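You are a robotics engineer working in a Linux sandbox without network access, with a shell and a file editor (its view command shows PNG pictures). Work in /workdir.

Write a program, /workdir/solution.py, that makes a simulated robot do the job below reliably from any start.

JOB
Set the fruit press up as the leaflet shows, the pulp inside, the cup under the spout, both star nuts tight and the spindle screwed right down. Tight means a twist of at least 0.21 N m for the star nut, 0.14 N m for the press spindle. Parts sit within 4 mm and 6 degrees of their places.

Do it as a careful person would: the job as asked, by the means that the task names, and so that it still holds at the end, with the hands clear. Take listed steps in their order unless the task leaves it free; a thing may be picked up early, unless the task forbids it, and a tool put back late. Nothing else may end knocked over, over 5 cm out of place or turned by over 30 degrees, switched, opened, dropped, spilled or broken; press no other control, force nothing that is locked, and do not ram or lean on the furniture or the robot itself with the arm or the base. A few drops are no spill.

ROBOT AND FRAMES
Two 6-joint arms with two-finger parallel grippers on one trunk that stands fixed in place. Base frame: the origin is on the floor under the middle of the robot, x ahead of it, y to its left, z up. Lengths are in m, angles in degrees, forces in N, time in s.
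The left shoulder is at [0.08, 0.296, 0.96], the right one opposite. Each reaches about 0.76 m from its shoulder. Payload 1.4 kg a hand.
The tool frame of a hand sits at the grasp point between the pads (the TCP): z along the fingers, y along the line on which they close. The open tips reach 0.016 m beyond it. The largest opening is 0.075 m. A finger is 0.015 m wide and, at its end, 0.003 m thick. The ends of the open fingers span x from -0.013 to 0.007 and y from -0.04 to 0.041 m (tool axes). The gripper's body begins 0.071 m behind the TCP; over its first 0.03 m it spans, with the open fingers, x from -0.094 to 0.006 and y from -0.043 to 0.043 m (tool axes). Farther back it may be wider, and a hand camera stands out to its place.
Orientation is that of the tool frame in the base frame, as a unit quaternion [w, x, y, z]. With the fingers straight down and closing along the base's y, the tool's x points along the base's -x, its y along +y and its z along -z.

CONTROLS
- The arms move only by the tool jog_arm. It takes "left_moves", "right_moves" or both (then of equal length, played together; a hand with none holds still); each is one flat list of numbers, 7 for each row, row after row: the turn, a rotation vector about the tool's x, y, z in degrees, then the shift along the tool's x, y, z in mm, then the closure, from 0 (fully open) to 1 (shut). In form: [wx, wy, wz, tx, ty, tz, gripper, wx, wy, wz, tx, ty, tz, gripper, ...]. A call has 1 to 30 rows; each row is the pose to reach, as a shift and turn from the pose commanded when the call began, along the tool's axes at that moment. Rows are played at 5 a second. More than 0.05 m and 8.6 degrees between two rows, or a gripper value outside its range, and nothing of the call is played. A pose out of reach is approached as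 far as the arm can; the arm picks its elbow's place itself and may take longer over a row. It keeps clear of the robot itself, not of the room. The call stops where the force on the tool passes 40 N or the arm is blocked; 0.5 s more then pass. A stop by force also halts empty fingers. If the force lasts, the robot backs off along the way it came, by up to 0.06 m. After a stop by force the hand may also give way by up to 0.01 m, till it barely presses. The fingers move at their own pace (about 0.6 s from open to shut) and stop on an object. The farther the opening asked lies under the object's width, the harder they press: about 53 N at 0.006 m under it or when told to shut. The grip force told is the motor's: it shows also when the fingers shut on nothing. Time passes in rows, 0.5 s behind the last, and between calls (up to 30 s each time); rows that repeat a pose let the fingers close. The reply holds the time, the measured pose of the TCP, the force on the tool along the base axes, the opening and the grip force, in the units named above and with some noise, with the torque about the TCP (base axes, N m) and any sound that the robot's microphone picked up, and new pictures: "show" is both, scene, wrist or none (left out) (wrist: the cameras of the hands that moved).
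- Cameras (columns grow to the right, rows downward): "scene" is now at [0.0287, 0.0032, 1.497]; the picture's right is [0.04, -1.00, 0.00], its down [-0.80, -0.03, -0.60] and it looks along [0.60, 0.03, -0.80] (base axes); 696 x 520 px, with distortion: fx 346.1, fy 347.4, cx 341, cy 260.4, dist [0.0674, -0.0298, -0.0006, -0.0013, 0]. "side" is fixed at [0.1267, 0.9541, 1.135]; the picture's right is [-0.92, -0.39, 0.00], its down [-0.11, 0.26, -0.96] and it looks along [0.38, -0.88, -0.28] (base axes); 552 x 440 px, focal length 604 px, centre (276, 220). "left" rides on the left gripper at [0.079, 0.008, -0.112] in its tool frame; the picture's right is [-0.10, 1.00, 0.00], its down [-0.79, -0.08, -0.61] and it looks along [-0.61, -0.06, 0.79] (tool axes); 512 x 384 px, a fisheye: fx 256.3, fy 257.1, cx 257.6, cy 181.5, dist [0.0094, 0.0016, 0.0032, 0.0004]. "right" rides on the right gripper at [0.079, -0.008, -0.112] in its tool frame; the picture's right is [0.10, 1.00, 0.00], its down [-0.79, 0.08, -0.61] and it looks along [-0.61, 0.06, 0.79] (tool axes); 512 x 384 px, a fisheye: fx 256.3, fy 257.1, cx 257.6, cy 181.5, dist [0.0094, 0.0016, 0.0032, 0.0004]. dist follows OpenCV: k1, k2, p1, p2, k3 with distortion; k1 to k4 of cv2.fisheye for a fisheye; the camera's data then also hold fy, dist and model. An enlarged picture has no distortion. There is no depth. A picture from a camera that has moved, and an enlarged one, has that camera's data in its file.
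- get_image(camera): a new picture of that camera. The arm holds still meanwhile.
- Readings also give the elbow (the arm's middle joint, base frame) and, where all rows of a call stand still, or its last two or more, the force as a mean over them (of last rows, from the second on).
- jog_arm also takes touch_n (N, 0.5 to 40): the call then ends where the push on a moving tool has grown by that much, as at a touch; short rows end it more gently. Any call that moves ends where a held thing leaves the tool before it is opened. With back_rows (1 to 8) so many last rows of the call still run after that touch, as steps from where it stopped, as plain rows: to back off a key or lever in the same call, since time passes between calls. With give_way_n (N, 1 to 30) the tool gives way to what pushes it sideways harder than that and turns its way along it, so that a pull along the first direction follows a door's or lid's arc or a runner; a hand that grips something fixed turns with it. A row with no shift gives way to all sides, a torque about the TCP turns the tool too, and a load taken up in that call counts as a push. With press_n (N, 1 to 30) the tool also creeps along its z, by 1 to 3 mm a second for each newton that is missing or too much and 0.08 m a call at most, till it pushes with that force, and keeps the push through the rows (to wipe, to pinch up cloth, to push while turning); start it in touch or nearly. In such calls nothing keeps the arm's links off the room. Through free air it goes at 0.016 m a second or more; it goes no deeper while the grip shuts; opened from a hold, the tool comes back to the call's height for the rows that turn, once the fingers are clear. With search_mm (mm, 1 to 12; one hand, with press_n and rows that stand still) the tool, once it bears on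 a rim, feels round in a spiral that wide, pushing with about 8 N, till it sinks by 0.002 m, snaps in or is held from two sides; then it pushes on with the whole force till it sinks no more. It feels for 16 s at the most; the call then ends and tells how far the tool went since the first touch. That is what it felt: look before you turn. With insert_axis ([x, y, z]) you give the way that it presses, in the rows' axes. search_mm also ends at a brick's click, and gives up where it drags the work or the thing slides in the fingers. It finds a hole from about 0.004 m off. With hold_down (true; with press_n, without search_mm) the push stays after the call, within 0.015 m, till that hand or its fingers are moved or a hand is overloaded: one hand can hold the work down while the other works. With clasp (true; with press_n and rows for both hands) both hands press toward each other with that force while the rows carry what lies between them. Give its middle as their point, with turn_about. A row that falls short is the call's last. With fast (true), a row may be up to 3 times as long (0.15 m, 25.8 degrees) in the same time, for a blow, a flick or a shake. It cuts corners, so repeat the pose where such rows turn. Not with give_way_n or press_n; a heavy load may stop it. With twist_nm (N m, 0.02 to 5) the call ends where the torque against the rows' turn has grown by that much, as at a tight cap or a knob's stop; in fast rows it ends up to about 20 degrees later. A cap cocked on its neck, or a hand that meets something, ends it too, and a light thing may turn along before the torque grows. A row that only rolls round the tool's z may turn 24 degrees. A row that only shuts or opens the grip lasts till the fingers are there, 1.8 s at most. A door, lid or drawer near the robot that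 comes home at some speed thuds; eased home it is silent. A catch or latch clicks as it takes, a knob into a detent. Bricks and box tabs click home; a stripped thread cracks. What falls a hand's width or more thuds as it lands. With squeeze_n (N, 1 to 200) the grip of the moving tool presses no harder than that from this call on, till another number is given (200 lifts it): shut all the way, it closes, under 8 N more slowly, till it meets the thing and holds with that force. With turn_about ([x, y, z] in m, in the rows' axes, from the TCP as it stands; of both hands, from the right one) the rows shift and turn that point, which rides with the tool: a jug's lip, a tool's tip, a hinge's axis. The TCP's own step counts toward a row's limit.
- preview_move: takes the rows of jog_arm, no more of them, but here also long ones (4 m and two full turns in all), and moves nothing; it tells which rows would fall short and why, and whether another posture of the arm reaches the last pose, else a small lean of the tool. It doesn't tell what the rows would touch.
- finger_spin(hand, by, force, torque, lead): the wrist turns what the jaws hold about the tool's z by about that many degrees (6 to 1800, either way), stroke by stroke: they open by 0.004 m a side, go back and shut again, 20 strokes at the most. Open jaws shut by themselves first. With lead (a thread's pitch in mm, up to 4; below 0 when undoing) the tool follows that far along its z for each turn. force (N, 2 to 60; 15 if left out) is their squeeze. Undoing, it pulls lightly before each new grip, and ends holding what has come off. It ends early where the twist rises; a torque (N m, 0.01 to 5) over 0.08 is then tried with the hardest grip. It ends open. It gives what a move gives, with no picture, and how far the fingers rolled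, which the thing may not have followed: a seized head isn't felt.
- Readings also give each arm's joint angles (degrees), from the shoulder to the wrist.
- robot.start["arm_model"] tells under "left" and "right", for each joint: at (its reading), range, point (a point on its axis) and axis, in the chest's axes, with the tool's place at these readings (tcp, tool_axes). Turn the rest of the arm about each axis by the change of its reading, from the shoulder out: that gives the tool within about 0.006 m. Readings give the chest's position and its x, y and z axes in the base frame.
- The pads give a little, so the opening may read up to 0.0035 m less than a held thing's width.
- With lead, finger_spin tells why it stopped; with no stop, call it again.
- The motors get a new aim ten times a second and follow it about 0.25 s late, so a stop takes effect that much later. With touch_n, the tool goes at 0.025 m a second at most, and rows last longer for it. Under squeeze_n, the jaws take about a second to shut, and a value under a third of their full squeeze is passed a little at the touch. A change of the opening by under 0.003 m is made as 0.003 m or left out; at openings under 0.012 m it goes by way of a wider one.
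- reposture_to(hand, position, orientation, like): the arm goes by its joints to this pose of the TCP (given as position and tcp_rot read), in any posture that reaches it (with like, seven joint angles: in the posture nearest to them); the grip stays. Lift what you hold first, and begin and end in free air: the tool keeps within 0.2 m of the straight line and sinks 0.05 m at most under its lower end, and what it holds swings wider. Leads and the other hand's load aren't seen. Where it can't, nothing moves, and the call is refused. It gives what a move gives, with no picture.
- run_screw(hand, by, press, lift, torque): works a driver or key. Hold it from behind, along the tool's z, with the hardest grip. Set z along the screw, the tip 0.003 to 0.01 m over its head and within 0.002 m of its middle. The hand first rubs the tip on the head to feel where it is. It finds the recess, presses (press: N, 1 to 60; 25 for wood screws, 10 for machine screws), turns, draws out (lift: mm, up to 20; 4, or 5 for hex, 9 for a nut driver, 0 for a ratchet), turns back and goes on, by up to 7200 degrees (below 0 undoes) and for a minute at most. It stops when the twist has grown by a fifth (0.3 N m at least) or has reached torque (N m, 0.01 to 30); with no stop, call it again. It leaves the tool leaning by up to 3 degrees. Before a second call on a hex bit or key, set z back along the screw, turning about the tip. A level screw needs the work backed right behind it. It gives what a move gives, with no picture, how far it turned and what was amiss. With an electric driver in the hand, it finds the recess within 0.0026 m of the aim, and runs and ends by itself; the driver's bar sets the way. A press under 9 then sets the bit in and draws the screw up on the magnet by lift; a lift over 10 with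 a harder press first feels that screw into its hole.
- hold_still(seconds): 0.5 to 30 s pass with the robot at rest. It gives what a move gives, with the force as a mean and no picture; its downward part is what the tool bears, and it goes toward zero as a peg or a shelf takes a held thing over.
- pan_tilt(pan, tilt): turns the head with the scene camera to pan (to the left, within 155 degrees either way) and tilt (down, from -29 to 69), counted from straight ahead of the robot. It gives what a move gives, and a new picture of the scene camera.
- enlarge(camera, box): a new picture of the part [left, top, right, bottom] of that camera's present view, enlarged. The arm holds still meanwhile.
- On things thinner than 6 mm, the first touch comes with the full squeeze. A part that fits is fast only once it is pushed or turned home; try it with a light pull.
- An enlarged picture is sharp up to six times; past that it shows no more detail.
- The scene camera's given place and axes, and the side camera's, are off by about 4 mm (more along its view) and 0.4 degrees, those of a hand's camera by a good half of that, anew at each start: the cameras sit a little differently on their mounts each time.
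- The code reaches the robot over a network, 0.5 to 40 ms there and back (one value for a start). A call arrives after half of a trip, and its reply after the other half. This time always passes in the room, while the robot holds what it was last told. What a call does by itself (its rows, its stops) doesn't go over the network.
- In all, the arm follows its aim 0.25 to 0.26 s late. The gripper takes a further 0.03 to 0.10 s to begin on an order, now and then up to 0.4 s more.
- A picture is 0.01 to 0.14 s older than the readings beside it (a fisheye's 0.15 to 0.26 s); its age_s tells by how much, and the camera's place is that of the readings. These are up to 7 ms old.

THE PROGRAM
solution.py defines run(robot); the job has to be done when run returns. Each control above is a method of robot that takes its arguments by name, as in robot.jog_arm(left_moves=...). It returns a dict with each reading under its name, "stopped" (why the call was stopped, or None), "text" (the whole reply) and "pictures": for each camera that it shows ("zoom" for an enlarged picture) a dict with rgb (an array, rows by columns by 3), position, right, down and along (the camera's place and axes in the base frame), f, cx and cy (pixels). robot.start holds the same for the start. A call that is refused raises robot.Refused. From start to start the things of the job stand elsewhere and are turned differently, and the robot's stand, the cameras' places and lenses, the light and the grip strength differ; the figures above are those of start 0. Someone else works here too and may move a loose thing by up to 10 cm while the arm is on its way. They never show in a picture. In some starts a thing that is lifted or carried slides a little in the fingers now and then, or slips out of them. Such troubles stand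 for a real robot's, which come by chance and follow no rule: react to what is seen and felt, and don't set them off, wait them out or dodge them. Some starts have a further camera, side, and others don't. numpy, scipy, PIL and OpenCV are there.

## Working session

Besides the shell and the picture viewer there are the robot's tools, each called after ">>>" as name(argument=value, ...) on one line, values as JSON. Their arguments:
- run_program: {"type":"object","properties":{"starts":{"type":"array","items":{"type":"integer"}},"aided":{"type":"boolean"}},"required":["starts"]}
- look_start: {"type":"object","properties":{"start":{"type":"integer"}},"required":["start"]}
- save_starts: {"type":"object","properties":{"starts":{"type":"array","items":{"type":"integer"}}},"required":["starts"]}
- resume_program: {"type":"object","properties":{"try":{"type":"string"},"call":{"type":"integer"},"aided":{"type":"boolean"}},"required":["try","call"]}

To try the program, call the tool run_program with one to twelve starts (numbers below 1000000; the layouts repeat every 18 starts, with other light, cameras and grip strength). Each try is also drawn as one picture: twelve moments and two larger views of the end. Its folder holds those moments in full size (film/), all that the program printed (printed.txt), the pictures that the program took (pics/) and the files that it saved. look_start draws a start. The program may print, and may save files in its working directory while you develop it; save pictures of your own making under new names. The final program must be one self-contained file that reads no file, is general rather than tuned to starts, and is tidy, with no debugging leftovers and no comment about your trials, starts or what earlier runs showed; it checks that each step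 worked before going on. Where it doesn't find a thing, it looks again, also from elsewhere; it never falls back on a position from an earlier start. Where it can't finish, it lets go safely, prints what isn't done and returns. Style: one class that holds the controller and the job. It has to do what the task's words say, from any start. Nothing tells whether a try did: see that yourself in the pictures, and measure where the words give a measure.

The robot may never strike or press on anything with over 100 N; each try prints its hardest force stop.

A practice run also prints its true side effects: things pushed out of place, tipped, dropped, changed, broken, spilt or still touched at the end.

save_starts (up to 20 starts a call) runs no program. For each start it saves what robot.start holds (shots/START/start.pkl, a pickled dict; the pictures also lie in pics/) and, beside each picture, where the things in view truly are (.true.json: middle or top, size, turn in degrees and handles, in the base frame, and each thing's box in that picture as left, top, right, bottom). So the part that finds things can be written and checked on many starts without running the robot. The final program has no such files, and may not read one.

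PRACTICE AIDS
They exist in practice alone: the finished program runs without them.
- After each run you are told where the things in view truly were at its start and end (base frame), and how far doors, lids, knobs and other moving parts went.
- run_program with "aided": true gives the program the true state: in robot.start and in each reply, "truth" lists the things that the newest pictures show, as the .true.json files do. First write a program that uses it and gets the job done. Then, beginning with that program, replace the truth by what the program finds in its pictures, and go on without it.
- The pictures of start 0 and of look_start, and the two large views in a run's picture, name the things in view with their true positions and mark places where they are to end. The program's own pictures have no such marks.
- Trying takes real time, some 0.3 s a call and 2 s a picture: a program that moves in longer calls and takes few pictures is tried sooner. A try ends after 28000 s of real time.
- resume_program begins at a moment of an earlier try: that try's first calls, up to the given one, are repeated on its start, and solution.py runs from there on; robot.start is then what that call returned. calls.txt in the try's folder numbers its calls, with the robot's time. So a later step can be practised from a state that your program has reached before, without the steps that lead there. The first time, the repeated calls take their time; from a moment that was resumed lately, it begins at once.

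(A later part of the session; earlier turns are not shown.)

```bash
cd /workdir; cat src/f_core.py src/g_see.py
```

```text
# ---------------------------------------------------------------- the controller and the job

# What is calibrated. For each arm: its joints' zero errors, their backlash, its camera's mount, its own stand, and
# what error is left in the present posture. Then the scene camera's mount and the place of the base.
ZERO, LASH, MOUNT, STAND, DRIFT = ({h: np.arange(6) + 6 * k + 30 * i for i, h in enumerate(HANDS)} for k in range(5))
MOUNT["scene"], BASE = np.arange(60, 66), np.arange(66, 72)
DRIFT_SPREAD = spread(0.35, 0.05)
PARK = {h: np.radians([60 * SIDE[h], -15, 110, 80, 0, 0]) for h in HANDS}
PLATFORM = prism(oblong(-400, 160, -440, 440), 0, 850)
NO_GAP = 0.03
HOVER = 44.0
EASY = 3.5
LOOSE = ("rack", "beam", "plate", "hoop", "strainer", "parcel", "block", "cup", "spindle", "nut0", "nut1")


class FruitPress:
    """A step that cannot be done raises RuntimeError."""

    def __init__(self, robot):
        self.robot = robot
        self.random = np.random.default_rng(0)
        chest = np.array(robot.start["chest position"])
        self.shoulder = {h: chest + [0.06, 0.3 * SIDE[h], 0] for h in HANDS}
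        arm = np.r_[np.radians([1.5, 1.2, 1.2, 2.5, 2.5, 2.5, 0.12, 0.08, 0.06, 0.06, 0.08, 0.1]), spread(2, 0.3),
                    spread((5, 5, 3), (0.5, 0.6, 0.1)), DRIFT_SPREAD]
        self.cal = np.zeros(72)
        self.cal_doubt = np.diag(np.r_[arm, arm, spread((4, 4, 6), 0.4), spread((50, 50, 6), (0.03, 0.03, 10))] ** 2)
        self.calibrated = set()
        self.read, self.q = {}, {}
        self.lash_side = {h: np.zeros(6) for h in HANDS}
        self.note(robot.start)
        self.aim = dict(self.q)
        self.lag = {h: np.stack([np.radians([0, -0.25, -0.15, 0, 0, 0]), JOINT_FRICTION], 1) for h in HANDS}
        self.lag_doubt = {h: np.tile(np.diag(np.radians([0.2, 0.25]) ** 2), (6, 1, 1)) for h in HANDS}
        self.opening = {h: FULL_OPENING for h in HANDS}
        self.lens = {c: dict(robot.start["pictures"][c]) for c in (*HANDS, "scene")}
        self.camera_place = {h: apply(inv(self.read[h]), self.lens[h]["position"]) for h in HANDS}
        for c in self.lens:
            self.locate_camera(c, self.lens[c])
        self.place = {}
        self.shapes = dict(SHAPES)
        self.table = 0.74
        self.ground = None
        self.held = None
        self.seated = {}
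        self.racked = {}
        self.doubtful = set()
        self.adrift = set()

    # ------------------------------------------------------------ readings and calibration

    def note(self, reply):
        self.last, self.fresh = reply, True
        for h in HANDS:
            self.read[h] = frame(reply[h + "_position"], Rotation.from_quat(np.roll(reply[h + "_tcp_rot"], -1)).as_matrix())
            self.follow(h, joints_for(self.shoulder[h], self.read[h]))
        return reply

    def follow(self, h, q):
        """Notes that the motors have gone on to q: backlash is taken up and the error left over fades."""
        step, self.q[h] = q - self.q.get(h, q), q
        self.lash_side[h] = np.clip(self.lash_side[h] + step / math.radians(0.15), -1, 1)
        keep = math.exp(-max(0.0, math.degrees(norm(step)) - 0.3) / 25)
        self.cal[DRIFT[h]] *= keep
        self.cal_doubt[DRIFT[h]] *= keep
        self.cal_doubt[:, DRIFT[h]] *= keep
        self.cal_doubt[DRIFT[h], DRIFT[h]] += (1 - keep ** 2) * DRIFT_SPREAD ** 2

    def joints(self, h):
        """Where the joints truly are."""
        return self.q[h] + self.cal[ZERO[h]] - self.cal[LASH[h]] * self.lash_side[h]

    def stand(self, h, cal=None):
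        """Takes frames from where the arm's model has them to where they are."""
        return nudged(frame(self.shoulder[h]), (self.cal if cal is None else cal)[STAND[h]]) @ frame(-self.shoulder[h])

    def tools_at(self, h, Q):
        return self.stand(h) @ chain(self.shoulder[h], Q)[0]

    def tool(self, h):
        return nudged(self.tools_at(h, self.joints(h)), self.cal[DRIFT[h]])

    def joints_at(self, h, T):
        return joints_for(self.shoulder[h], inv(self.stand(h)) @ np.asarray(T))

    def room_in_joints(self, h, Q):
        return np.minimum(joint_room(Q - self.cal[ZERO[h]]), np.degrees(Q[..., 2] - JOINT_LOW[2]) / 3)

    def gap(self, h):
        return self.last[h + "_finger_gap"] / MM

    def locate_camera(self, camera, pic):
        """Notes what is needed to place a picture's camera under any calibration."""
        pic["camera"], pic["given"] = camera, camera_frame(pic)
        if camera in HANDS:
            pic["given"] = frame(self.camera_place[camera], self.read[camera][:3, :3].T @ pic["given"][:3, :3])
            pic["q"], pic["lash_side"] = self.q[camera], self.lash_side[camera]
        pic["frame"] = self.camera_at(pic, self.cal)
        return pic

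    def camera_at(self, pic, cal):
        h = pic["camera"]
        if h == "scene":
            A = np.kron(np.eye(2), self.lens[h]["given"][:3, :3])
            return nudged(pic["given"], A @ cal[MOUNT[h]])
        T = self.stand(h, cal) @ chain(self.shoulder[h], pic["q"] + cal[ZERO[h]] - cal[LASH[h]] * pic["lash_side"])[0]
        return nudged(T, cal[DRIFT[h]]) @ nudged(pic["given"], cal[MOUNT[h]])

    def apparent_base(self, pic, cal):
        """Where the base would seem to be in the picture if cal were the truth, and how that changes with cal."""
        def seems(x):
            return pic["frame"] @ inv(self.camera_at(pic, x)) @ nudged(self.place["base"], x[BASE])

        h, T, J = pic["camera"], seems(cal), np.zeros((6, len(cal)))
        for i in np.r_[MOUNT[h], BASE, (*ZERO[h], *LASH[h], *STAND[h], *DRIFT[h]) if h in HANDS else ()].astype(int):
            J[:, i] = gap_to(T, seems(cal + 1e-5 * (np.arange(len(cal)) == i))) * 1e5
        return T, J

    def sight_base(self, pic, least=0.5):
        """Measures the base in the picture and improves the calibration by it. Tells whether it was seen."""
        expected, J = self.apparent_base(pic, self.cal)
        S = J @ self.cal_doubt @ J.T
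        width = float(np.sqrt(np.trace(S[:3, :3])))
        model, blockers = self.model_of("base"), self.blockers(pic, *self.parts_of("base"))
        for _ in range(1 if width < 0.003 else 4):
            seen, share, H = best_fit(pic, model, expected, 2 * S + doubt(0.7, 0.15), blockers, self.random)
            if share > least:
                break
        self.share = share
        if share < least:
            return False
        noise = np.linalg.inv(H + np.linalg.inv(doubt(30, 10))) + doubt((0.2, 0.2, 0.5), 0.1, pic["frame"])
        cal = self.cal
        for _ in range(3 if width > 0.003 else 1):
            expected, J = self.apparent_base(pic, cal) if cal is not self.cal else (expected, J)
            K = self.cal_doubt @ J.T @ np.linalg.inv(J @ self.cal_doubt @ J.T + noise)
            cal = self.cal + K @ (gap_to(expected, seen) + J @ (cal - self.cal))
        self.cal_doubt = self.cal_doubt - K @ J @ self.cal_doubt
        self.cal_doubt = (self.cal_doubt + self.cal_doubt.T) / 2
        self.put_base(nudged(self.place["base"], cal[BASE]))
        self.cal, self.cal[BASE] = cal, 0
        pic["frame"] = self.camera_at(pic, self.cal)
        return True

    def loosen_base(self, mm=0.2, deg=0.1):
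        """Allows for the base having been pushed by about so much."""
        self.cal_doubt[BASE, BASE] += spread((mm, mm, 0), (0, 0, deg)) ** 2

    def put_base(self, T):
        """Notes the base's place, with all that sits on it; the table's height goes by it."""
        for name in self.place:
            self.place[name] = frame((T[2, 3] - self.table) * UP) @ self.place[name]
        self.place["base"], self.table = T, T[2, 3]
        self.place.update({name: T @ seat for name, seat in self.seated.items()})

    # ------------------------------------------------------------ moving

    def friction(self, h, q):
        """How far each joint trails its aim; the shoulder's friction grows with the reach."""
        reach = UPPER_ARM * math.sin(q[1]) + FOREARM * math.sin(q[1] + q[2] - FOREARM_KINK)
        return self.lag[h][:, 1] + np.radians([0, 1.7 * (reach - 0.36), 0, 0, 0, 0])

    def sag(self, h, q, force, point):
        """How much farther the joints must be aimed to exert this force at a point (in the tool's frame)."""
        J = jacobian(self.shoulder[h], q, apply(chain(self.shoulder[h], q)[0], point))
        return J[:3].T @ force / JOINT_STIFFNESS

    def play(self, h, path, rest=0, press=0.0, free=True, **options):
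        """Takes the arm along a path of joint angles, aiming beyond it by what friction and load hold it back.

        rest rows are added at the end, press newtons push downward there, and free tells that nothing is touched.
        """
        q, way, side, aims = self.joints(h), np.zeros(6), self.lash_side[h], []
        for k, goal in enumerate(path):
            way = np.clip(way + (goal - q) / math.radians(0.08), -1, 1)
            side = np.clip(side + (goal - q) / math.radians(0.15), -1, 1)
            q = goal
            lift = (self.held["weight"] if self.held and self.held["hand"] == h else 0.0) - press * (k + 1) / len(path)
            point = self.held["grip"][:3, 3] if self.held else np.zeros(3)
            aims.append(goal - self.cal[ZERO[h]] + self.cal[LASH[h]] * side + self.lag[h][:, 0] + self.friction(h, goal) * way
                        + (self.sag(h, goal, lift * UP, point) if lift else 0))
        done = self.send(h, aims + aims[-1:] * rest, path, **options)
        if done and free and rest >= 2:
            self.learn_lag(h, way, path[-1] - self.joints(h))
        return done

    def send(self, h, aims, path=(), **options):
        """Plays the aims as rows, with more rows where a step is too long. Tells whether it got to their end."""
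        rows = [(self.aim[h], chain(self.shoulder[h], self.aim[h])[0])]
        for aim in np.clip(aims, JOINT_LOW - 0.02, JOINT_HIGH + 0.02):
            start, step = rows[-1][0], gap_to(rows[-1][1], chain(self.shoulder[h], aim)[0])
            n = max(1, math.ceil(norm(step[:3]) / 0.047), math.ceil(math.degrees(norm(step[3:])) / 8.2))
            rows += [(q, chain(self.shoulder[h], q)[0]) for q in np.linspace(start, aim, n + 1)[1:]]
        for q in path[2:-3]:
            self.follow(h, q - self.cal[ZERO[h]])
        for first in range(1, len(rows), 30):
            chunk, origin = rows[first:first + 30], inv(rows[first - 1][1])
            moves = [np.r_[np.degrees(rotvec(origin @ T)), (origin @ T)[:3, 3] / MM, 1 - self.opening[h] / FULL_OPENING] for _, T in chunk]
            reply = self.robot.jog_arm(**{h + "_moves": np.ravel(moves).tolist()}, **options)
            self.aim[h] = chunk[-1][0]
            stopped = bool(reply["stopped"]) or "as far as the arm can" in reply["text"]
            if stopped or first + 30 >= len(rows):
                self.note(reply)
            if stopped:
                self.aim[h] = self.q[h]
                self.fix_aim(h)
            if self.carried(h) and self.gap(h) < max(0.4 * self.held["gap"], self.held["gap"] - 12):
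                name, self.held = self.held["name"], None
                raise RuntimeError(f"the {name} slipped out of the fingers")
            if stopped:
                return False
        return True

    def fix_aim(self, h):
        """A stop leaves the motors aiming at an unknown pose; this gives them the one noted as their aim."""
        T = chain(self.shoulder[h], self.aim[h])[0]
        try:
            self.note(self.robot.reposture_to(hand=h, position=T[:3, 3].tolist(), like=self.last[h + "_joint angles"],
                                              orientation=np.roll(Rotation.from_matrix(T[:3, :3]).as_quat(), 1).tolist()))
            self.adrift.discard(h)
        except self.robot.Refused:
            self.adrift.add(h)

    def learn_lag(self, h, way, miss):
        """Improves each moved joint's bias and friction by how far it fell short."""
        for j in np.flatnonzero((np.abs(way) > 0.99) & (np.abs(miss) < math.radians(2.5))):
            P, row = self.lag_doubt[h][j] + np.diag(np.radians([0.07, 0.04]) ** 2), np.array([1, way[j]])
            K = P @ row / (row @ P @ row + JOINT_SCATTER[j] ** 2)
            self.lag[h][j] += K * miss[j]
            self.lag_doubt[h][j] = P - np.outer(K, row @ P)

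    def line_to(self, h, T, step=12.0):
        """Joint angles along the straight way of the tool to T, about step millimetres apart and easing off at the end."""
        start, drift = self.tools_at(h, self.joints(h)), self.cal[DRIFT[h]]
        way = gap_to(start, nudged(T, -drift))
        n = max(2, math.ceil(1.3 * max(norm(way[:3]) / MM / step, math.degrees(norm(way[3:])) / 6)))
        return self.joints_at(h, [nudged(start, way * math.sin(math.pi / 2 * k / n)) for k in range(1, n + 1)])

    def glide(self, h, T, step=12.0, rest=3, **options):
        path = self.line_to(h, T, step)
        if self.room_in_joints(h, path).min() < min(0.0, self.room_in_joints(h, self.joints(h))) - 1:
            raise RuntimeError("a straight move is out of reach")
        return self.play(h, path, rest, **options)

    def settle(self, h, goal, tolerance, point=np.eye(4), tries=5):
        """Brings a frame that rides with the tool to goal, moving only those joints that are worth their scatter."""
        for _ in range(tries):
            q, now = self.joints(h), self.tool(h) @ point
            error = gap_to(now, goal) / tolerance
            if norm(error[:2]) < 1 and np.abs(error).max() < 1:
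                return True
            J, choices = jacobian(self.shoulder[h], q, apply(inv(self.stand(h)), now[:3, 3])) / tolerance[:, None], []
            for moved in map(np.array, itertools.product((0, 1), repeat=6)):
                A = J * moved
                step = np.linalg.solve(A.T @ A + 50 * np.eye(6), A.T @ error)
                step *= np.abs(step) > math.radians(0.08)
                choices.append((np.sum((error - J @ step) ** 2) + np.sum((J * JOINT_SCATTER * (step != 0)) ** 2), step))
            step = min(choices, key=lambda c: c[0])[1]
            if not step.any():
                break
            self.play(h, [q + step / 2, q + step], 3)
        return np.abs(gap_to(self.tool(h) @ point, goal) / tolerance).max() < 2

    def set_opening(self, h, opening, **options):
        self.opening[h] = opening
        self.send(h, [self.aim[h]] * 2, **options)

    # ------------------------------------------------------------ keeping clear

    def shape_of(self, name):
        return self.shapes[kind_of(name)]

    def surroundings(self, h):
        """The robot's own stand and its other, parked arm, as solids."""
        y = -SIDE[h]
        return [PLATFORM, prism(oblong(-200, 90, -110, 110), 0, 1600), tube(75, 850, 1050, at=(60, 300 * SIDE[h])),
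                tube(110, 850, 1330, at=(80, 340 * y)), tube(90, 985, 1330, at=(150, 465 * y))]

    def clearance(self, h, Q, opening, skip=(), carried=None, fine=False):
        """For each posture in Q the least distance of hand, wrist and carried part (name, grip) from anything else.

        With fine, as for a slow and measured move, the fingertips' distance counts up to threefold.
        """
        spheres = hand_spheres(SIDE[h], round(opening))
        own = len(spheres)
        if carried:
            edges = self.shape_of(carried[0])["edges"][::3, :3]
            spheres = np.vstack([spheres, np.c_[apply(carried[1], edges), np.zeros(len(edges))]])
            skip = (*skip, carried[0])
        centres, radii = arm_spheres(self.shoulder[h], np.atleast_2d(Q), spheres)
        P = apply(self.stand(h), centres.reshape(-1, 3))
        d = np.minimum(P[:, 2] - self.table, np.minimum(P[:, 1] - self.ground[:, 1].min(), 0.1))
        near = (P[:, 0] < 0.32) & (np.tile(np.arange(len(radii)), len(centres)) < len(radii) - 2)
        d[near] = np.minimum(d[near], distance(self.surroundings(h), P[near]))
        low = np.flatnonzero(P[:, 2] < self.table + 0.36)
        for name, T in self.place.items():
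            if name not in skip:
                model = self.shape_of(name)
                near = low[((P[low] - T[:3, 3]) ** 2).sum(1) < (model["radius"] + 0.06) ** 2]
                d[near] = np.minimum(d[near], distance(model["solids"], apply(inv(T), P[near])))
        d = d.reshape(len(centres), -1) - radii
        d[:, :own] *= np.interp(spheres[:own, 2], [-0.04, 0], [1, 3]) if fine else 1
        return np.minimum(np.delete(d, np.s_[own:len(spheres)], 1).min(1), d[:, own:len(spheres)].min(1, initial=NO_GAP))

    def carried(self, h):
        return (self.held["name"], self.held["grip"]) if self.held and self.held["hand"] == h else None

    def joint_path(self, h, stops):
        """Joint angles through the stops, in rows as long as they may be, gentle at both ends."""
        fine = np.vstack([np.linspace(a, b, 20, endpoint=False) for a, b in zip(stops, stops[1:])] + [stops[-1]])
        T = chain(self.shoulder[h], fine)[0]
        turn = np.linalg.norm(np.diff(T[:, :3, :3], axis=0), axis=(1, 2)) / math.sqrt(2)
        along = np.r_[0, np.cumsum(np.maximum(np.linalg.norm(np.diff(T[:, :3, 3], axis=0), axis=1) / 0.04, turn / math.radians(7)) + 1e-9)]
        speed = np.minimum(1.0, np.minimum(np.arange(1, math.ceil(along[-1]) + 4), np.arange(math.ceil(along[-1]) + 3, 0, -1)) / 3.5)
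        at = np.cumsum(speed) / speed.sum() * along[-1]
        return np.stack([np.interp(at, along, fine[:, j]) for j in range(6)], 1)

    def route(self, h, goal):
        """A clear path from the present posture to goal, over higher postures where the direct one is not."""
        start = self.joints(h)
        margin = 0.02 if h in self.calibrated else 0.029
        opening = max(self.gap(h), self.opening[h])
        ends = self.clearance(h, [start, goal], opening, carried=self.carried(h))
        lifts = np.radians([[-10, 0, 0], [-10, 10, -15], [-20, 20, -10], [0, -8, -10]])
        options = [[]] + [[(t, size * lift) for t in at] for size in (0.5, 1, 2) for at in ([0.5], [0.05, 0.95]) for lift in lifts]
        options += [[(t, self.random.normal([-0.25, 0, -0.2], 0.25)) for t in np.sort(self.random.random(2))] for _ in range(150)]
        best = (-np.inf, None)
        for vias in options:
            stops = [start + t * (goal - start) + np.r_[0, lift, 0, 0] for t, lift in vias]
            path = self.joint_path(h, [start, *[q.clip(JOINT_LOW + 0.12, JOINT_HIGH - 0.12) for q in stops], goal])
            fine = np.vstack([path, (path[1:] + path[:-1]) / 2])
            p, ends_at = self.tools_at(h, fine)[:, :3, 3], self.tools_at(h, [start, goal])[:, :3, 3]
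            need = np.minimum(margin, (ends[:, None] - 0.002 + 0.15 * np.linalg.norm(p - ends_at[:, None], axis=2)).min(0))
            slack = (self.clearance(h, fine, opening, carried=self.carried(h)) - need).min()
            if slack >= 0:
                return path
            best = max(best, (slack, path), key=lambda b: b[0])
        if best[0] < -0.008:
            raise RuntimeError("there is no clear way for the arm")
        return best[1]

    def go(self, h, goal, rest=4):
        """Takes the arm to the posture goal, after parking the other one."""
        other = HANDS[h == "left"]
        if goal is not PARK[h]:
            self.park(other)
        for _ in range(3):
            if h in self.adrift:
                self.fix_aim(h)
            if self.play(h, self.route(h, goal), rest):
                return
        raise RuntimeError("the arm is blocked")

    def park(self, h):
        if np.abs(self.joints(h) - PARK[h]).max() > math.radians(10):
            self.go(h, PARK[h], 0)

    # ------------------------------------------------------------ seeing

    def picture(self, camera, P=None):
        """A new picture of the camera, enlarged on the points P if there are any."""
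        lens = self.lens[camera]
        if camera in HANDS and not self.fresh:
            self.note(self.robot.hold_still(seconds=0.5))
        self.fresh = False
        if P is None:
            return self.locate_camera(camera, dict(self.robot.get_image(camera=camera)["pictures"][camera]))
        now = dict(lens, q=self.q.get(camera), lash_side=self.lash_side.get(camera))
        U, size = pixels(dict(lens, frame=self.camera_at(now, self.cal)), P), np.array(lens["rgb"].shape[1::-1])
        low, high = U.min(0).clip(0, size), U.max(0).clip(0, size)
        box = np.clip(max(high - low) + 16, 100, 300) * np.array([1, 0.75])
        corner = np.clip((low + high - box) / 2, 0, size - box)
        reply = self.robot.enlarge(camera=camera, box=[int(v) for v in (*corner, *(corner + box))])
        return self.locate_camera(camera, dict(reply["pictures"]["zoom"]))

    def bounds(self, name, T=None, margin=0.0):
        """Points that span a thing, with a margin."""
        P = self.shape_of(name)["edges"][:, :3]
        return apply(self.place[name] if T is None else T, P + margin * unit(P - P.mean(0)))

    def blockers(self, pic, *names):
        """What may hide the things named in a picture."""
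        out = [(self.shape_of(n)["solids"], T, -0.5 * MM) for n, T in self.place.items() if n not in names and n != "leaflet"]
        if pic["camera"] in HANDS:
            h = pic["camera"]
            out.append((hand_solids(self.gap(h)), self.tool(h), -1.5 * MM))
            if self.carried(h) and self.held["name"] not in names:
                out.append((self.shape_of(self.held["name"])["solids"], self.tool(h) @ self.held["grip"], -2 * MM))
        return out

    def viewpoints(self, h, point, reach=(0.26, 0.36), skip=()):
        """Clear postures from which the hand's camera has the point in view, at a distance within reach."""
        n, yaw = 400, heading(point - self.shoulder[h])
        frames = []
        for turn, tilt, roll, angle, d in self.random.uniform((-110, -10, -20, 14, reach[0]), (110, 45, 20, 24, reach[1]), (n, 5)):
            sight = self.camera_place[h] + d * spun(1, -angle)[:3, 2]
            frames.append(hand_frame(point, yaw + turn, tilt) @ spun(0, roll) @ frame(-sight))
        Q, frames = self.joints_at(h, frames), np.array(frames)
        good = np.flatnonzero(self.room_in_joints(h, Q) > 8)
        good = good[self.clearance(h, Q[good], FULL_OPENING, carried=self.carried(h)) >= 0.029] if len(good) else good
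        blockers = [(self.shape_of(name)["solids"], T, -5 * MM) for name, T in self.place.items() if name not in skip]
        return Q[[i for i in good if not skip or unblocked(point[None], apply(frames[i], self.camera_place[h]), blockers)[0]]]

    def calibrate(self, h):
        """Looks at the base from postures that differ as much as they can."""
        if h in self.calibrated:
            return
        self.park(HANDS[h == "left"])
        middle = apply(self.place["base"], [0.02, 0, 0.05])
        Q = self.viewpoints(h, middle)
        weights = np.array([3, 1.5, 1, 1.5, 1.5, 0.6])
        visited, seen = [], 0
        for _ in range(10):
            if seen == 6 or not len(Q):
                break
            apart = [np.linalg.norm((Q - q) * weights, axis=1) for q in visited]
            visited.append(Q[np.argmax(np.min(apart, 0)) if visited else np.argmin(np.abs(Q - Q.mean(0)).sum(1))])
            self.go(h, visited[-1], 5)
            before = {name: inv(self.place["base"]) @ T for name, T in self.place.items()}
            seen += self.sight_base(self.picture(h, middle + around(0.125, 0)), 0.6)
            self.place = {name: self.place["base"] @ T for name, T in before.items()}
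        if seen < 3:
            raise RuntimeError(f"the {h} hand's camera does not find the base")
        self.calibrated.add(h)

    def rests(self, name):
        """The ways in which a thing may lie on the table."""
        return [lying_spindle()] if name == "spindle" else [np.eye(4)]

    def parts_of(self, name):
        """A thing with those others that are measured as one with it."""
        return (name, *{"rack": self.racked, "base": [n for n in ("hoop", "beam") if n in self.seated]}.get(name, ()))

    def model_of(self, name):
        if name == "rack":
            return rack_shape(self.racked.values())
        return joined(self.shape_of(name), [(self.shape_of(n), self.seated[n]) for n in self.parts_of(name)[1:]])

    def overlaps(self, name, T):
        """Tells whether the thing at T would lie within another one."""
        for other, B in self.place.items():
            if other not in self.parts_of(name):
                for a, b, between in ((name, other, inv(B) @ T), (other, name, inv(T) @ B)):
                    P = np.vstack([np.zeros((0, 3))] + [P for _, P in self.shape_of(a)["inside"]])
                    if np.any(distance(self.shape_of(b)["solids"], apply(between, P)) < -3 * MM):
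                        return True
        return False

    def search(self, pics, names, least=1.1, where=slice(None)):
        """Searches the free table in the pictures for the things named and notes their places; the best fits come first."""
        ground, found = self.ground[where] * [1, 1, 0] + self.table * UP, []
        for pic, name in itertools.product(pics, {kind_of(n): n for n in names}.values()):
            others = [(self.shape_of(n)["solids"], T, 0.0) for n, T in self.place.items()]
            found += [(score, kind_of(name), T) for score, T in
                      find_thing(pic, self.model_of(name), self.rests(name), ground, others, self.blockers(pic))]
        for score, kind, T in sorted(found, key=lambda f: -f[0]):
            name = next((n for n in names if kind_of(n) == kind and n not in self.place), None)
            if name and score >= least and not self.overlaps(name, T):
                self.put(name, T)
        return all(name in self.place for name in names)

    def measure(self, pic, name, prior, covariance):
        """Fits a thing that is about at prior to the picture; gives its frame and the share of its edges that were met.

        Its size in the picture tells its distance no better than the model is true.
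        """
        model, blockers = self.model_of(name), self.blockers(pic, *self.parts_of(name))
        ray = np.r_[prior[:3, 3] - pic["frame"][:3, 3], 0, 0, 0] * 0.6 * model["rough"] / model["radius"]
        wide = covariance + np.outer(ray, ray) + doubt(0, (0, 0, 8 * (len(model["phases"]) > 1)), prior)
        fits = [(*best_fit(pic, model, prior @ spun(2, a), wide, blockers, self.random)[:2], a) for a in model["phases"]]
        T, share, phase = max(fits, key=lambda f: f[1])
        return nudged(prior, covariance @ np.linalg.solve(wide, gap_to(prior, T @ spun(2, -phase)))), share

    def put(self, name, T):
        """Notes a thing's place, with what it holds."""
        if name == "base":
            self.put_base(T)
        self.place[name] = T
        if name == "rack":
            self.place.update({stave: T @ RACK_POCKETS[k] for stave, k in self.racked.items()})

    def overview(self, pan=0.0, tilt=56.0):
        reply = self.note(self.robot.pan_tilt(pan=pan, tilt=tilt))
        self.lens["scene"] = dict(reply["pictures"]["scene"], given=camera_frame(reply["pictures"]["scene"]))
        return self.locate_camera("scene", self.lens["scene"])

    def tiles(self):
        """Enlarged pictures from the head of the table around the base."""
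        middle = self.place["base"][:3, 3]
        return [self.picture("scene", middle + points([-0.22, 0.24], [y - 0.24, y + 0.24], [0])) for y in (0.3, 0, -0.34)]

    def survey(self):
        """Parks the arms and finds the things from the head."""
        for h in HANDS:
            self.play(h, self.joint_path(h, [self.joints(h), np.r_[self.joints(h)[0], PARK[h][1:]], PARK[h]]))
        pic = self.overview()
        self.ground = table_top(pic, self.table)
        if not self.search([pic], ["base"]) or not self.sight_base(self.picture("scene", self.bounds("base"))):
            raise RuntimeError("the press base is not to be seen")
        pic["frame"] = self.camera_at(pic, self.cal)
        self.racked = {f"stave{k}": k for k in range(10)}
        pics = self.tiles()
        self.search([pic], ["rack", "beam"])
        self.search(pics, [n for n in LOOSE if n not in self.place and kind_of(n) not in ("nut", "spindle")])
        self.shapes["leaflet"] = leaflet_shape(pic, self.place["base"], self.blockers(pic))
        self.place["leaflet"] = flat(0, 0, self.table)
        self.search(pics, [n for n in LOOSE if n not in self.place], 0.95)
```

```bash
cd /workdir; cat src/h_plan.py src/i_handle.py src/j_screw.py src/k_job.py
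```

```text
    # ------------------------------------------------------------ choosing grips

    def turnings(self, name):
        """The turns about its own axis that make no difference to a thing."""
        return np.array([spun(2, a) for a in np.arange(0, 360, self.shape_of(name)["period"] or 15)])

    def efforts(self, h, tools, openings, skip=(), grace=0.0):
        """How awkward each way is, from near limits and near things; infinite where it cannot be gone.

        tools holds the tool's frames as [way, stop], and openings the jaws' opening on each way; grace eases the margins.
        """
        Q = self.joints_at(h, tools)
        room = self.room_in_joints(h, Q).min(1) - 2 + grace
        clear = np.where(room > 0, NO_GAP, 0)
        for stop, opening in itertools.product(range(Q.shape[1]), set(openings)):
            ways = np.flatnonzero((clear > 0) & (openings == opening))
            if len(ways):
                clear[ways] = np.minimum(clear[ways], self.clearance(h, Q[ways, stop], opening, skip, fine=True) + 2 * grace * MM)
        return np.where(clear > 0, 3 / (room.clip(0) + 0.5) + 3 / (clear.clip(0) / MM + 0.5), np.inf)

    def holds(self, h, name, options, stops, skip=(), grace=0.0):
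        """For each grip the least effort of holding the thing at all the frames stops, and the turn that gives it."""
        turnings, poses = self.turnings(name), np.array([g["pose"] for g in options])
        tools = np.array(stops)[None, None] @ turnings[None, :, None] @ poses[:, None, None]
        openings = np.repeat([g["opening"] for g in options], len(turnings))
        effort = self.efforts(h, tools.reshape(-1, len(stops), 4, 4), openings, skip, grace).reshape(len(options), -1)
        return effort.min(1), turnings[effort.argmin(1)]

    def ways_to_take(self, h, name, T, options):
        """The grips with which the hand can take the thing from T."""
        effort, turn = self.holds(h, name, options, [T, raised(T, HOVER / 2), raised(T, HOVER)])
        return [{"hand": h, "grip": g, "take": t, "effort": e + g["cost"]} for g, e, t in zip(options, effort, turn) if e < np.inf]

    def ways_to_put(self, h, name, target, options, grace=0.0):
        """For each grip the easiest way to put the thing in its place, or None."""
        best = [None] * len(options)
        for approach, drop in itertools.product(target["approaches"], target["drops"]) if options else ():
            corners = np.array([*approach, (0, 0, drop)], float)
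            stops = [self.beside(target, p) for p in (*corners[::-1], *(corners[1:] + corners[:-1]) / 2)]
            effort, turn = self.holds(h, name, options, stops, [name], grace)
            for i, e in enumerate(effort + 0.06 * drop):
                if e < (best[i]["effort"] if best[i] else np.inf):
                    best[i] = {"effort": e, "put": turn[i], "approach": approach, "drop": drop}
        return best

    def target_frame(self, target):
        return target["pose"] if target.get("loose") else self.place["base"] @ target["pose"]

    def beside(self, target, offset):
        """The target's frame shifted by so many millimetres: along its own axes on the press, along the room's on the table."""
        return shift(*offset) @ target["pose"] if target.get("loose") else self.target_frame(target) @ shift(*offset)

    def plans(self, name, target):
        """The ways to take a thing and put it in its place with one grip, the easiest first."""
        found = []
        for h in HANDS:
            takes = self.ways_to_take(h, name, self.place[name], GRIPS[kind_of(name)])
            puts = self.ways_to_put(h, name, target, [way["grip"] for way in takes])
            found += [{**take, **put, "effort": take["effort"] + put["effort"]} for take, put in zip(takes, puts) if put]
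        return sorted(found, key=lambda plan: plan["effort"])

    def free_slots(self):
        return [slot for slot in SLOTS if not any(np.allclose(slot["pose"], T) for T in self.seated.values())]

    def spots(self, name):
        """Places where a thing can be set down for a while."""
        if kind_of(name) == "stave":
            yield from self.free_slots()
            return
        model = self.shape_of(name)
        ground = self.ground[(self.ground[:, 0] > 0.24) & (self.ground[:, 0] < 0.5) & (np.abs(self.ground[:, 1]) < 0.45)]
        for p in self.random.permutation(ground)[:1500]:
            T = flat(p[0], p[1], self.table, self.random.uniform(0, 360)) @ self.rests(name)[0]
            P = apply(T, edges_from(model, UP + [1, 0, 0])[:, :3])
            if all(distance(self.shape_of(n)["solids"], apply(inv(B), P)).min() > 0.025 for n, B in self.place.items() if n != name):
                yield dict(seat(T, 0, 2.5, from_above(HOVER)), loose=True)

    def choose(self, name, target):
        """The plan for a thing's next move and where that ends: at the target, or at a spot where it is gripped anew."""
        best = [(plan["effort"], plan, target) for plan in self.plans(name, target)[:1]]
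        here = self.place[name]
        for spot in itertools.islice(self.spots(name), 60):
            if best and best[0][0] < EASY:
                break
            for first in self.plans(name, spot)[:1] if spot is not target else ():
                self.place[name] = self.target_frame(spot)
                best += [((first["effort"] + then["effort"]) * 0.7 + 1.5, first, spot) for then in self.plans(name, target)[:1]]
                self.place[name] = here
            best.sort(key=lambda b: b[0])
        if not best:
            raise RuntimeError(f"no grip takes the {name} to its place")
        return best[0][1:]

    def slot_order(self):
        """The free slots in an order that leaves room for the fingers: worked out backward, the easiest one last."""
        place, slots, order = dict(self.place), self.free_slots(), []
        takes = {h: [(id(way["grip"]), way["effort"]) for name in self.racked for way in self.ways_to_take(h, name, place[name], GRIPS["stave"])]
                 for h in HANDS}
        takes = {h: [min([3.0] + [e for key, e in takes[h] if key == id(g)]) for g in GRIPS["stave"]] for h in HANDS}
        self.place.update({f"stave{100 + k}": self.target_frame(slot) for k, slot in enumerate(slots)})

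        def effort(k):
            return min([1e3] + [take + put["effort"] for h in HANDS
                                for take, put in zip(takes[h], self.ways_to_put(h, f"stave{100 + k}", slots[k], GRIPS["stave"])) if put])

        while len(order) < len(slots):
            order.append(min(set(range(len(slots))) - set(order), key=effort))
            del self.place[f"stave{100 + order[-1]}"]
        return [slots[k] for k in order[::-1]]

    # ------------------------------------------------------------ taking and putting

    def close(self, h, squeeze):
        """Shuts the jaws until they stand still; gives their gap."""
        self.opening[h] = 0.0
        for _ in range(6):
            before = self.gap(h)
            self.send(h, [self.aim[h]] * 2, squeeze_n=squeeze)
            if self.last[h + "_grasp_force"] > 0.6 * min(squeeze, 30) or abs(self.gap(h) - before) < 0.2:
                break
        return self.gap(h)

    def look_at(self, h, name):
        """Measures a thing with the hand's camera. Tells whether it is where it was thought to be."""
        whole = "rack" if name in self.racked else name
        pic = self.picture(h, np.vstack([self.bounds(name, margin=0.025), self.bounds(whole)]))
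        if name in self.seated:
            self.sight_base(pic)
        T, share = self.measure(pic, whole, self.place[whole], doubt((5, 5, 2), (0.4, 0.4, 2)) / (1 + 8 * (name in self.seated)))
        if share > 0.5:
            self.put(whole, T)
        return share > 0.5

    def forget(self, name):
        for register in (self.place, self.racked, self.seated):
            register.pop(name, None)

    def take(self, name, plan):
        h, grip = plan["hand"], plan["grip"]

        def goal():
            return self.place[name] @ plan["take"] @ grip["pose"]

        self.opening[h] = grip["opening"]
        self.go(h, self.joints_at(h, raised(goal(), HOVER)))
        if not self.look_at(h, name):
            self.doubtful.add(name)
            raise RuntimeError(f"the {name} is not where it was")
        self.glide(h, raised(goal(), HOVER - 12), rest=0)
        self.glide(h, goal(), 9)
        self.settle(h, goal() @ shift(*PAD), spread((1.5, 1.5, 1.2), 2), shift(*PAD))
        off = inv(self.tool(h) @ shift(*PAD)) @ goal() @ shift(*PAD)
        gap = self.close(h, SQUEEZE.get(kind_of(name), 40))
        if not max(-5, -0.7 * grip["width"]) < gap - grip["width"] < 3:
            self.set_opening(h, grip["opening"])
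            self.doubtful.add(name)
            raise RuntimeError(f"the fingers missed the {name}")
        off = frame(off[:3, 3] * [1, 0, 1], rot(rotvec(off) * [0, 1, 0]))
        self.held = {"name": name, "hand": h, "weight": WEIGHT.get(kind_of(name), 0.3), "gap": gap, "opening": grip["opening"],
                     "grip": shift(*PAD) @ off @ inv(grip["pose"] @ shift(*PAD))}
        self.forget(name)
        self.glide(h, raised(self.tool(h), HOVER), 10, rest=0, free=False)

    def held_frame(self):
        return self.tool(self.held["hand"]) @ self.held["grip"]

    def look_in_hand(self, target, loose=1.0):
        """Measures the held thing, and the press if that is where it goes, in one picture."""
        h, name = self.held["hand"], self.held["name"]
        P = self.bounds(name, self.held_frame(), 0.005)
        pic = self.picture(h, P if target.get("loose") else np.vstack([P, apply(self.place["base"], around(0.062, RING_TOP * MM))]))
        if not target.get("loose") and not self.sight_base(pic) and not self.sight_base(self.picture(h, self.bounds("base"))):
            raise RuntimeError("the press is not where it was")
        tool, prior = self.tool(h), self.held_frame()
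        for scale in (loose, 3.0):
            covariance = doubt(scale * np.array([1.5, 1.0, 1.5]), scale * np.array([0.8, 2.5, 0.8]), tool, prior[:3, 3] - apply(tool, PAD * MM))
            T, share = self.measure(pic, name, prior, covariance)
            if share > 0.5:
                self.held["grip"] = inv(tool) @ T
                return

    def lower(self, target):
        """Brings the held thing into its place, and gives its frame there."""
        h, name = self.held["hand"], self.held["name"]
        plan = self.ways_to_put(h, name, target, [{"pose": inv(self.held["grip"]), "opening": self.held["opening"]}], 1.5)[0]
        if not plan:
            raise RuntimeError(f"the {name} cannot be put down as it is held")

        def part_at(offset):
            return self.beside(target, offset) @ plan["put"]

        def tool_at(offset):
            return part_at(offset) @ inv(self.held["grip"])

        def sink_to(z):
            self.glide(h, tool_at((0, 0, z)), 4, free=False, press=0.5)
            return (self.held_frame()[2, 3] - part_at((0, 0, z))[2, 3]) / MM < 3

        over = (0, 0, target["entry"] + 3)
        tolerance = spread((target["play"], target["play"], 1.2), (1.2, 1.2, 1.5 if self.shape_of(name)["period"] else 20))
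        self.go(h, self.joints_at(h, tool_at(plan["approach"][0])))
        self.look_in_hand(target)
        for offset in plan["approach"][1:]:
            self.glide(h, tool_at(offset), 7, rest=0)
        for attempt in range(5):
            self.glide(h, tool_at(over), 7)
            self.look_in_hand(target, 0.4)
            self.settle(h, part_at(over), tolerance, self.held["grip"])
            inside = max(plan["drop"], target["entry"] - 6)
            entered = sink_to(inside)
            if not entered and attempt:
                circle = [tool_at((*p[:2], inside - 2)) for p in around(1.0 + 0.6 * attempt, 0, n=10)]
                self.play(h, self.joints_at(h, circle), free=False, press=1.0)
                entered = sink_to(inside)
            if entered:
                if inside > plan["drop"]:
                    sink_to(plan["drop"])
                return part_at((0, 0, 0))
            self.loosen_base()
        raise RuntimeError(f"the {name} does not go in")

    def release(self, T):
        """Lets the held thing go, which then is expected at T, and draws the hand back."""
        h, name, opening = self.held["hand"], self.held["name"], self.held["opening"]
        self.place[name], self.held = T, None
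        self.set_opening(h, opening)
        self.withdraw(h)

    def withdraw(self, h, height=30):
        """Takes the hand straight up, or back along its fingers where that leaves more room."""
        T = self.tool(h)
        ways = [raised(T, height), raised(T, height / 2) @ shift(z=-height / 2), T @ shift(z=-height), raised(T, height / 3), T]
        for goal in ways:
            path = self.line_to(h, goal, 9)
            clear = self.clearance(h, [self.joints(h), *path], self.opening[h], carried=self.carried(h))
            if self.room_in_joints(h, path).min() > 0 and clear[1:].min() > min(clear[0], 0) - 1.5 * MM:
                return self.play(h, path, 3)

    def sits(self, h, name):
        """Looks whether a thing just let go is in its place."""
        expected = self.place[name]
        pic = self.picture(h, np.vstack([self.bounds(name, margin=0.01), apply(self.place["base"], around(0.062, RING_TOP * MM))]))
        self.loosen_base()
        self.sight_base(pic)
        T, share = self.measure(pic, name, expected, doubt((1.5, 1.5, 2.5), (1.5, 1.5, 1)))
        off = gap_to(expected, T)
        return share > 0.45 and norm(off[:3]) < 3.5 * MM and norm(off[3:]) < math.radians(5)

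    # ------------------------------------------------------------ screwing

    def sweep(self, name):
        """The hand and grip that can turn a seated thing farthest, and the turns at which their stroke begins and ends."""
        yaws, best = np.arange(360, 0, -7.5), (-np.inf,)
        turnings = np.array([spun(2, a) for a in yaws])
        top = self.place[name]
        stops = np.array([top, raised(top, THREADS[kind_of(name)][0] - self.seated[name][2, 3] / MM), raised(top, 22)])
        for h, grip in itertools.product(HANDS, GRIPS[kind_of(name)][4:15]):
            tools, openings = stops[None] @ turnings[:, None] @ grip["pose"], np.full(len(yaws), grip["opening"])
            free = np.tile(self.efforts(h, tools[:, :2], openings, [name]) < 1.3, 2)
            entries = np.tile(self.efforts(h, tools[:, 2:], openings, [name]), 2)
            for first in np.flatnonzero(free[:len(yaws)]):
                n = min(np.argmin(free[first:]), 25)
                entry = np.argmin(entries[first:first + n])
                if n > 4 and entries[first + entry] < 2:
                    best = max(best, (n - 12 * grip["cost"], h, grip, yaws[first] - 7.5 * np.array([0, entry, n - 1])), key=lambda b: b[0])
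        if len(best) == 1:
            raise RuntimeError(f"the {name} cannot be reached for turning")
        return best[1:]

    def twist(self, h, name):
        """The torque about a thing's axis with which the motors turn it clockwise, their friction included."""
        lever = self.tool(h)[:3, 3] - self.place[name][:3, 3]
        return self.last[h + "_ft_torque"][2] + np.cross(lever, self.last[h + "_force"])[2]

    def sink(self, name, z):
        """Notes the height of a screwed part."""
        self.seated[name] = frame((*self.seated[name][:2, 3], max(z, THREADS[kind_of(name)][0]) * MM))
        self.put_base(self.place["base"])

    def sight_screw(self, h, name):
        """Measures the press anew and gives the height of the screwed part, if it is seen."""
        self.loosen_base()
        pic = self.picture(h, self.bounds(name, margin=0.05))
        if not self.sight_base(pic):
            raise RuntimeError("the press is not where it was")
        T, share = self.measure(pic, name, self.place[name], doubt((0.3, 0.3, 2), 0.5))
        return (T[2, 3] - self.table) / MM if share > 0.4 else None

    def screw(self, name):
        """Runs a nut or the spindle down, stroke by stroke with a light grip, and then tightens it."""
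        end, pitch, torque = THREADS[kind_of(name)]
        h, grip, (first, entry, last) = self.sweep(name)

        def tool_at(yaw):
            return self.place[name] @ spun(2, yaw) @ grip["pose"]

        def swing(to, lead=0.0, rest=3, **options):
            start = entry + wrap(heading((inv(self.place[name]) @ self.tool(h))[:3, 1]) - 90 - entry)
            steps = np.linspace(0, 1, math.ceil(abs(to - start) / 7.5) + 1)[1:]
            tools = [raised(tool_at(start + (to - start) * t), -lead * t) for t in steps]
            return self.play(h, self.joints_at(h, tools), rest, **options)

        def grasp(squeeze):
            if not -5 < self.close(h, squeeze) - grip["width"] < 1.5:
                raise RuntimeError(f"the fingers missed the {name}")

        def tighten():
            swing(first)
            swing(first - 12)
            friction, yaw = max(0.1, self.twist(h, name)), first - 12
            grasp(60)
            while yaw > max(last, first - 90) and self.twist(h, name) - friction < torque:
                yaw -= float(np.clip((torque + friction - self.twist(h, name)) / 0.12, 0.8, 3))
                self.play(h, [self.joints_at(h, tool_at(yaw))], 2, free=False)
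            tight = self.twist(h, name) - friction >= torque
            swing(yaw + 4, rest=1, free=False)
            self.set_opening(h, grip["opening"])
            return tight

        self.opening[h] = grip["opening"]
        self.go(h, self.joints_at(h, raised(tool_at(entry), 22)))
        self.sight_screw(h, name)
        self.glide(h, tool_at(entry), 6, rest=0)
        for stroke in range(math.ceil(16 * 360 / (first - last))):
            swing(first)
            if stroke % 4 == 3:
                seen = self.sight_screw(h, name)
                self.sink(name, self.seated[name][2, 3] / MM if seen is None else (seen + self.seated[name][2, 3] / MM) / 2)
            self.settle(h, tool_at(first) @ shift(*PAD), spread((3, 3, 1.8), 3), shift(*PAD), 2)
            grasp(18)
            lead = pitch * (first - last) / 360
            free = swing(last, lead, 1, free=False, press=1.0, twist_nm=0.1)
            self.set_opening(h, grip["opening"])
            self.sink(name, self.seated[name][2, 3] / MM - lead * free)
            if not free and tighten():
                break
        else:
            raise RuntimeError(f"the {name} does not get tight")
        swing(entry)
        self.glide(h, raised(tool_at(entry), 22), 7)
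        seen = self.sight_screw(h, name)
        if seen is not None and seen > end + 3:
            raise RuntimeError(f"the {name} is stuck before it is right down")
        self.sink(name, end)

    # ------------------------------------------------------------ the job

    def inspect(self, name, point, within=0.07):
        """Searches for a thing near a point of the table with a hand's camera."""
        for h in sorted(HANDS, key=lambda h: norm(point - self.shoulder[h])):
            Q = self.viewpoints(h, point + 0.02 * UP, (0.2, 0.3), [name])
            if len(Q):
                self.go(h, Q[np.argmax(np.minimum(self.room_in_joints(h, Q), 15) + self.random.random(len(Q)))], 5)
                pic = self.picture(h, point + np.vstack([around(within + 0.03, 0), around(within + 0.03, 0.04)]))
                return self.search([pic], [name], 1.0, np.linalg.norm((self.ground - point)[:, :2], axis=1) < within)
        return False

    def find(self, name):
        """Looks for a thing on the table: from the head, then with the hands where it was and where the head cannot see."""
        last = self.place.get(name)
        self.forget(name)
        for h in HANDS:
            self.park(h)
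        self.overview()
        spots = [self.bounds(name).mean(0)] if self.search(self.tiles(), [name], 0.95) else []
        spots += [self.bounds(name, last).mean(0)] if last is not None else []
        spots += [np.array([x, y, 0]) for x, ys in ((0.22, (0, 0.15, -0.15, 0.3, -0.3)), (0.62, (0, 0.2, -0.2))) for y in ys]
        for k, spot in enumerate(spots):
            self.forget(name)
            if self.inspect(name, np.r_[spot[:2], self.table], 0.11 if k else 0.06):
                self.doubtful.discard(name)
                return
        raise RuntimeError(f"the {name} is not to be found")

    def recover(self):
        """Draws the hands back after a mishap and makes sure of the press."""
        for h in HANDS:
            if np.abs(self.joints(h) - PARK[h]).max() > math.radians(10):
                if not self.carried(h) and self.opening[h] == 0:
                    self.set_opening(h, min(self.gap(h) + 14, FULL_OPENING))
                self.withdraw(h, 40)
                self.park(h)
        self.overview()
        self.loosen_base(1.0, 0.5)
        if not self.sight_base(self.picture("scene", self.bounds("base"))):
            raise RuntimeError("the press base is not to be seen")

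    def move(self, name, target):
        """Takes a thing one move nearer to the target. Tells whether it is there."""
        if name not in self.place or name in self.doubtful:
            self.find(name)
        plan, stop = self.choose(name, target)
        self.take(name, plan)
        T = self.lower(stop)
        self.release(T)
        if not stop.get("loose"):
            self.seated[name] = stop["pose"]
            self.put_base(self.place["base"])
            self.sits(plan["hand"], name)
        return stop is target

    def fit(self, name, target):
        for _ in range(4):
            try:
                if self.move(name, target):
                    return
            except RuntimeError as trouble:
                print(trouble)
                self.recover()
                if self.held or kind_of(name) == "stave":
                    raise
        raise RuntimeError(f"the {name} is not in its place")

    def fit_stave(self, slot):
        options = [(plans[0]["effort"], name) for name in self.racked for plans in [self.plans(name, slot)] if plans]
        self.fit(min(options)[1] if options else next(iter(self.racked)), slot)

    def fit_screw(self, name, target):
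        self.fit(name, target)
        self.screw(name)

    def prepare(self):
        self.survey()
        for h in HANDS:
            self.calibrate(h)
        self.doubtful.add("spindle")

    def steps(self):
        yield "survey", self.prepare
        for name in ("strainer", "parcel"):
            yield name, lambda: self.fit(name, SEATS[name])
        for slot in self.slot_order():
            yield "stave", lambda: self.fit_stave(slot)
        for name in ("hoop", "plate", "beam"):
            yield name, lambda: self.fit(name, SEATS[name])
        for name, stud in zip(("nut0", "nut1"), STUDS):
            yield name, lambda: self.fit_screw(name, stud)
        yield "spindle", lambda: self.fit_screw("spindle", SEATS["spindle"])
        yield "cup", lambda: self.fit("cup", SEATS["cup"])
```

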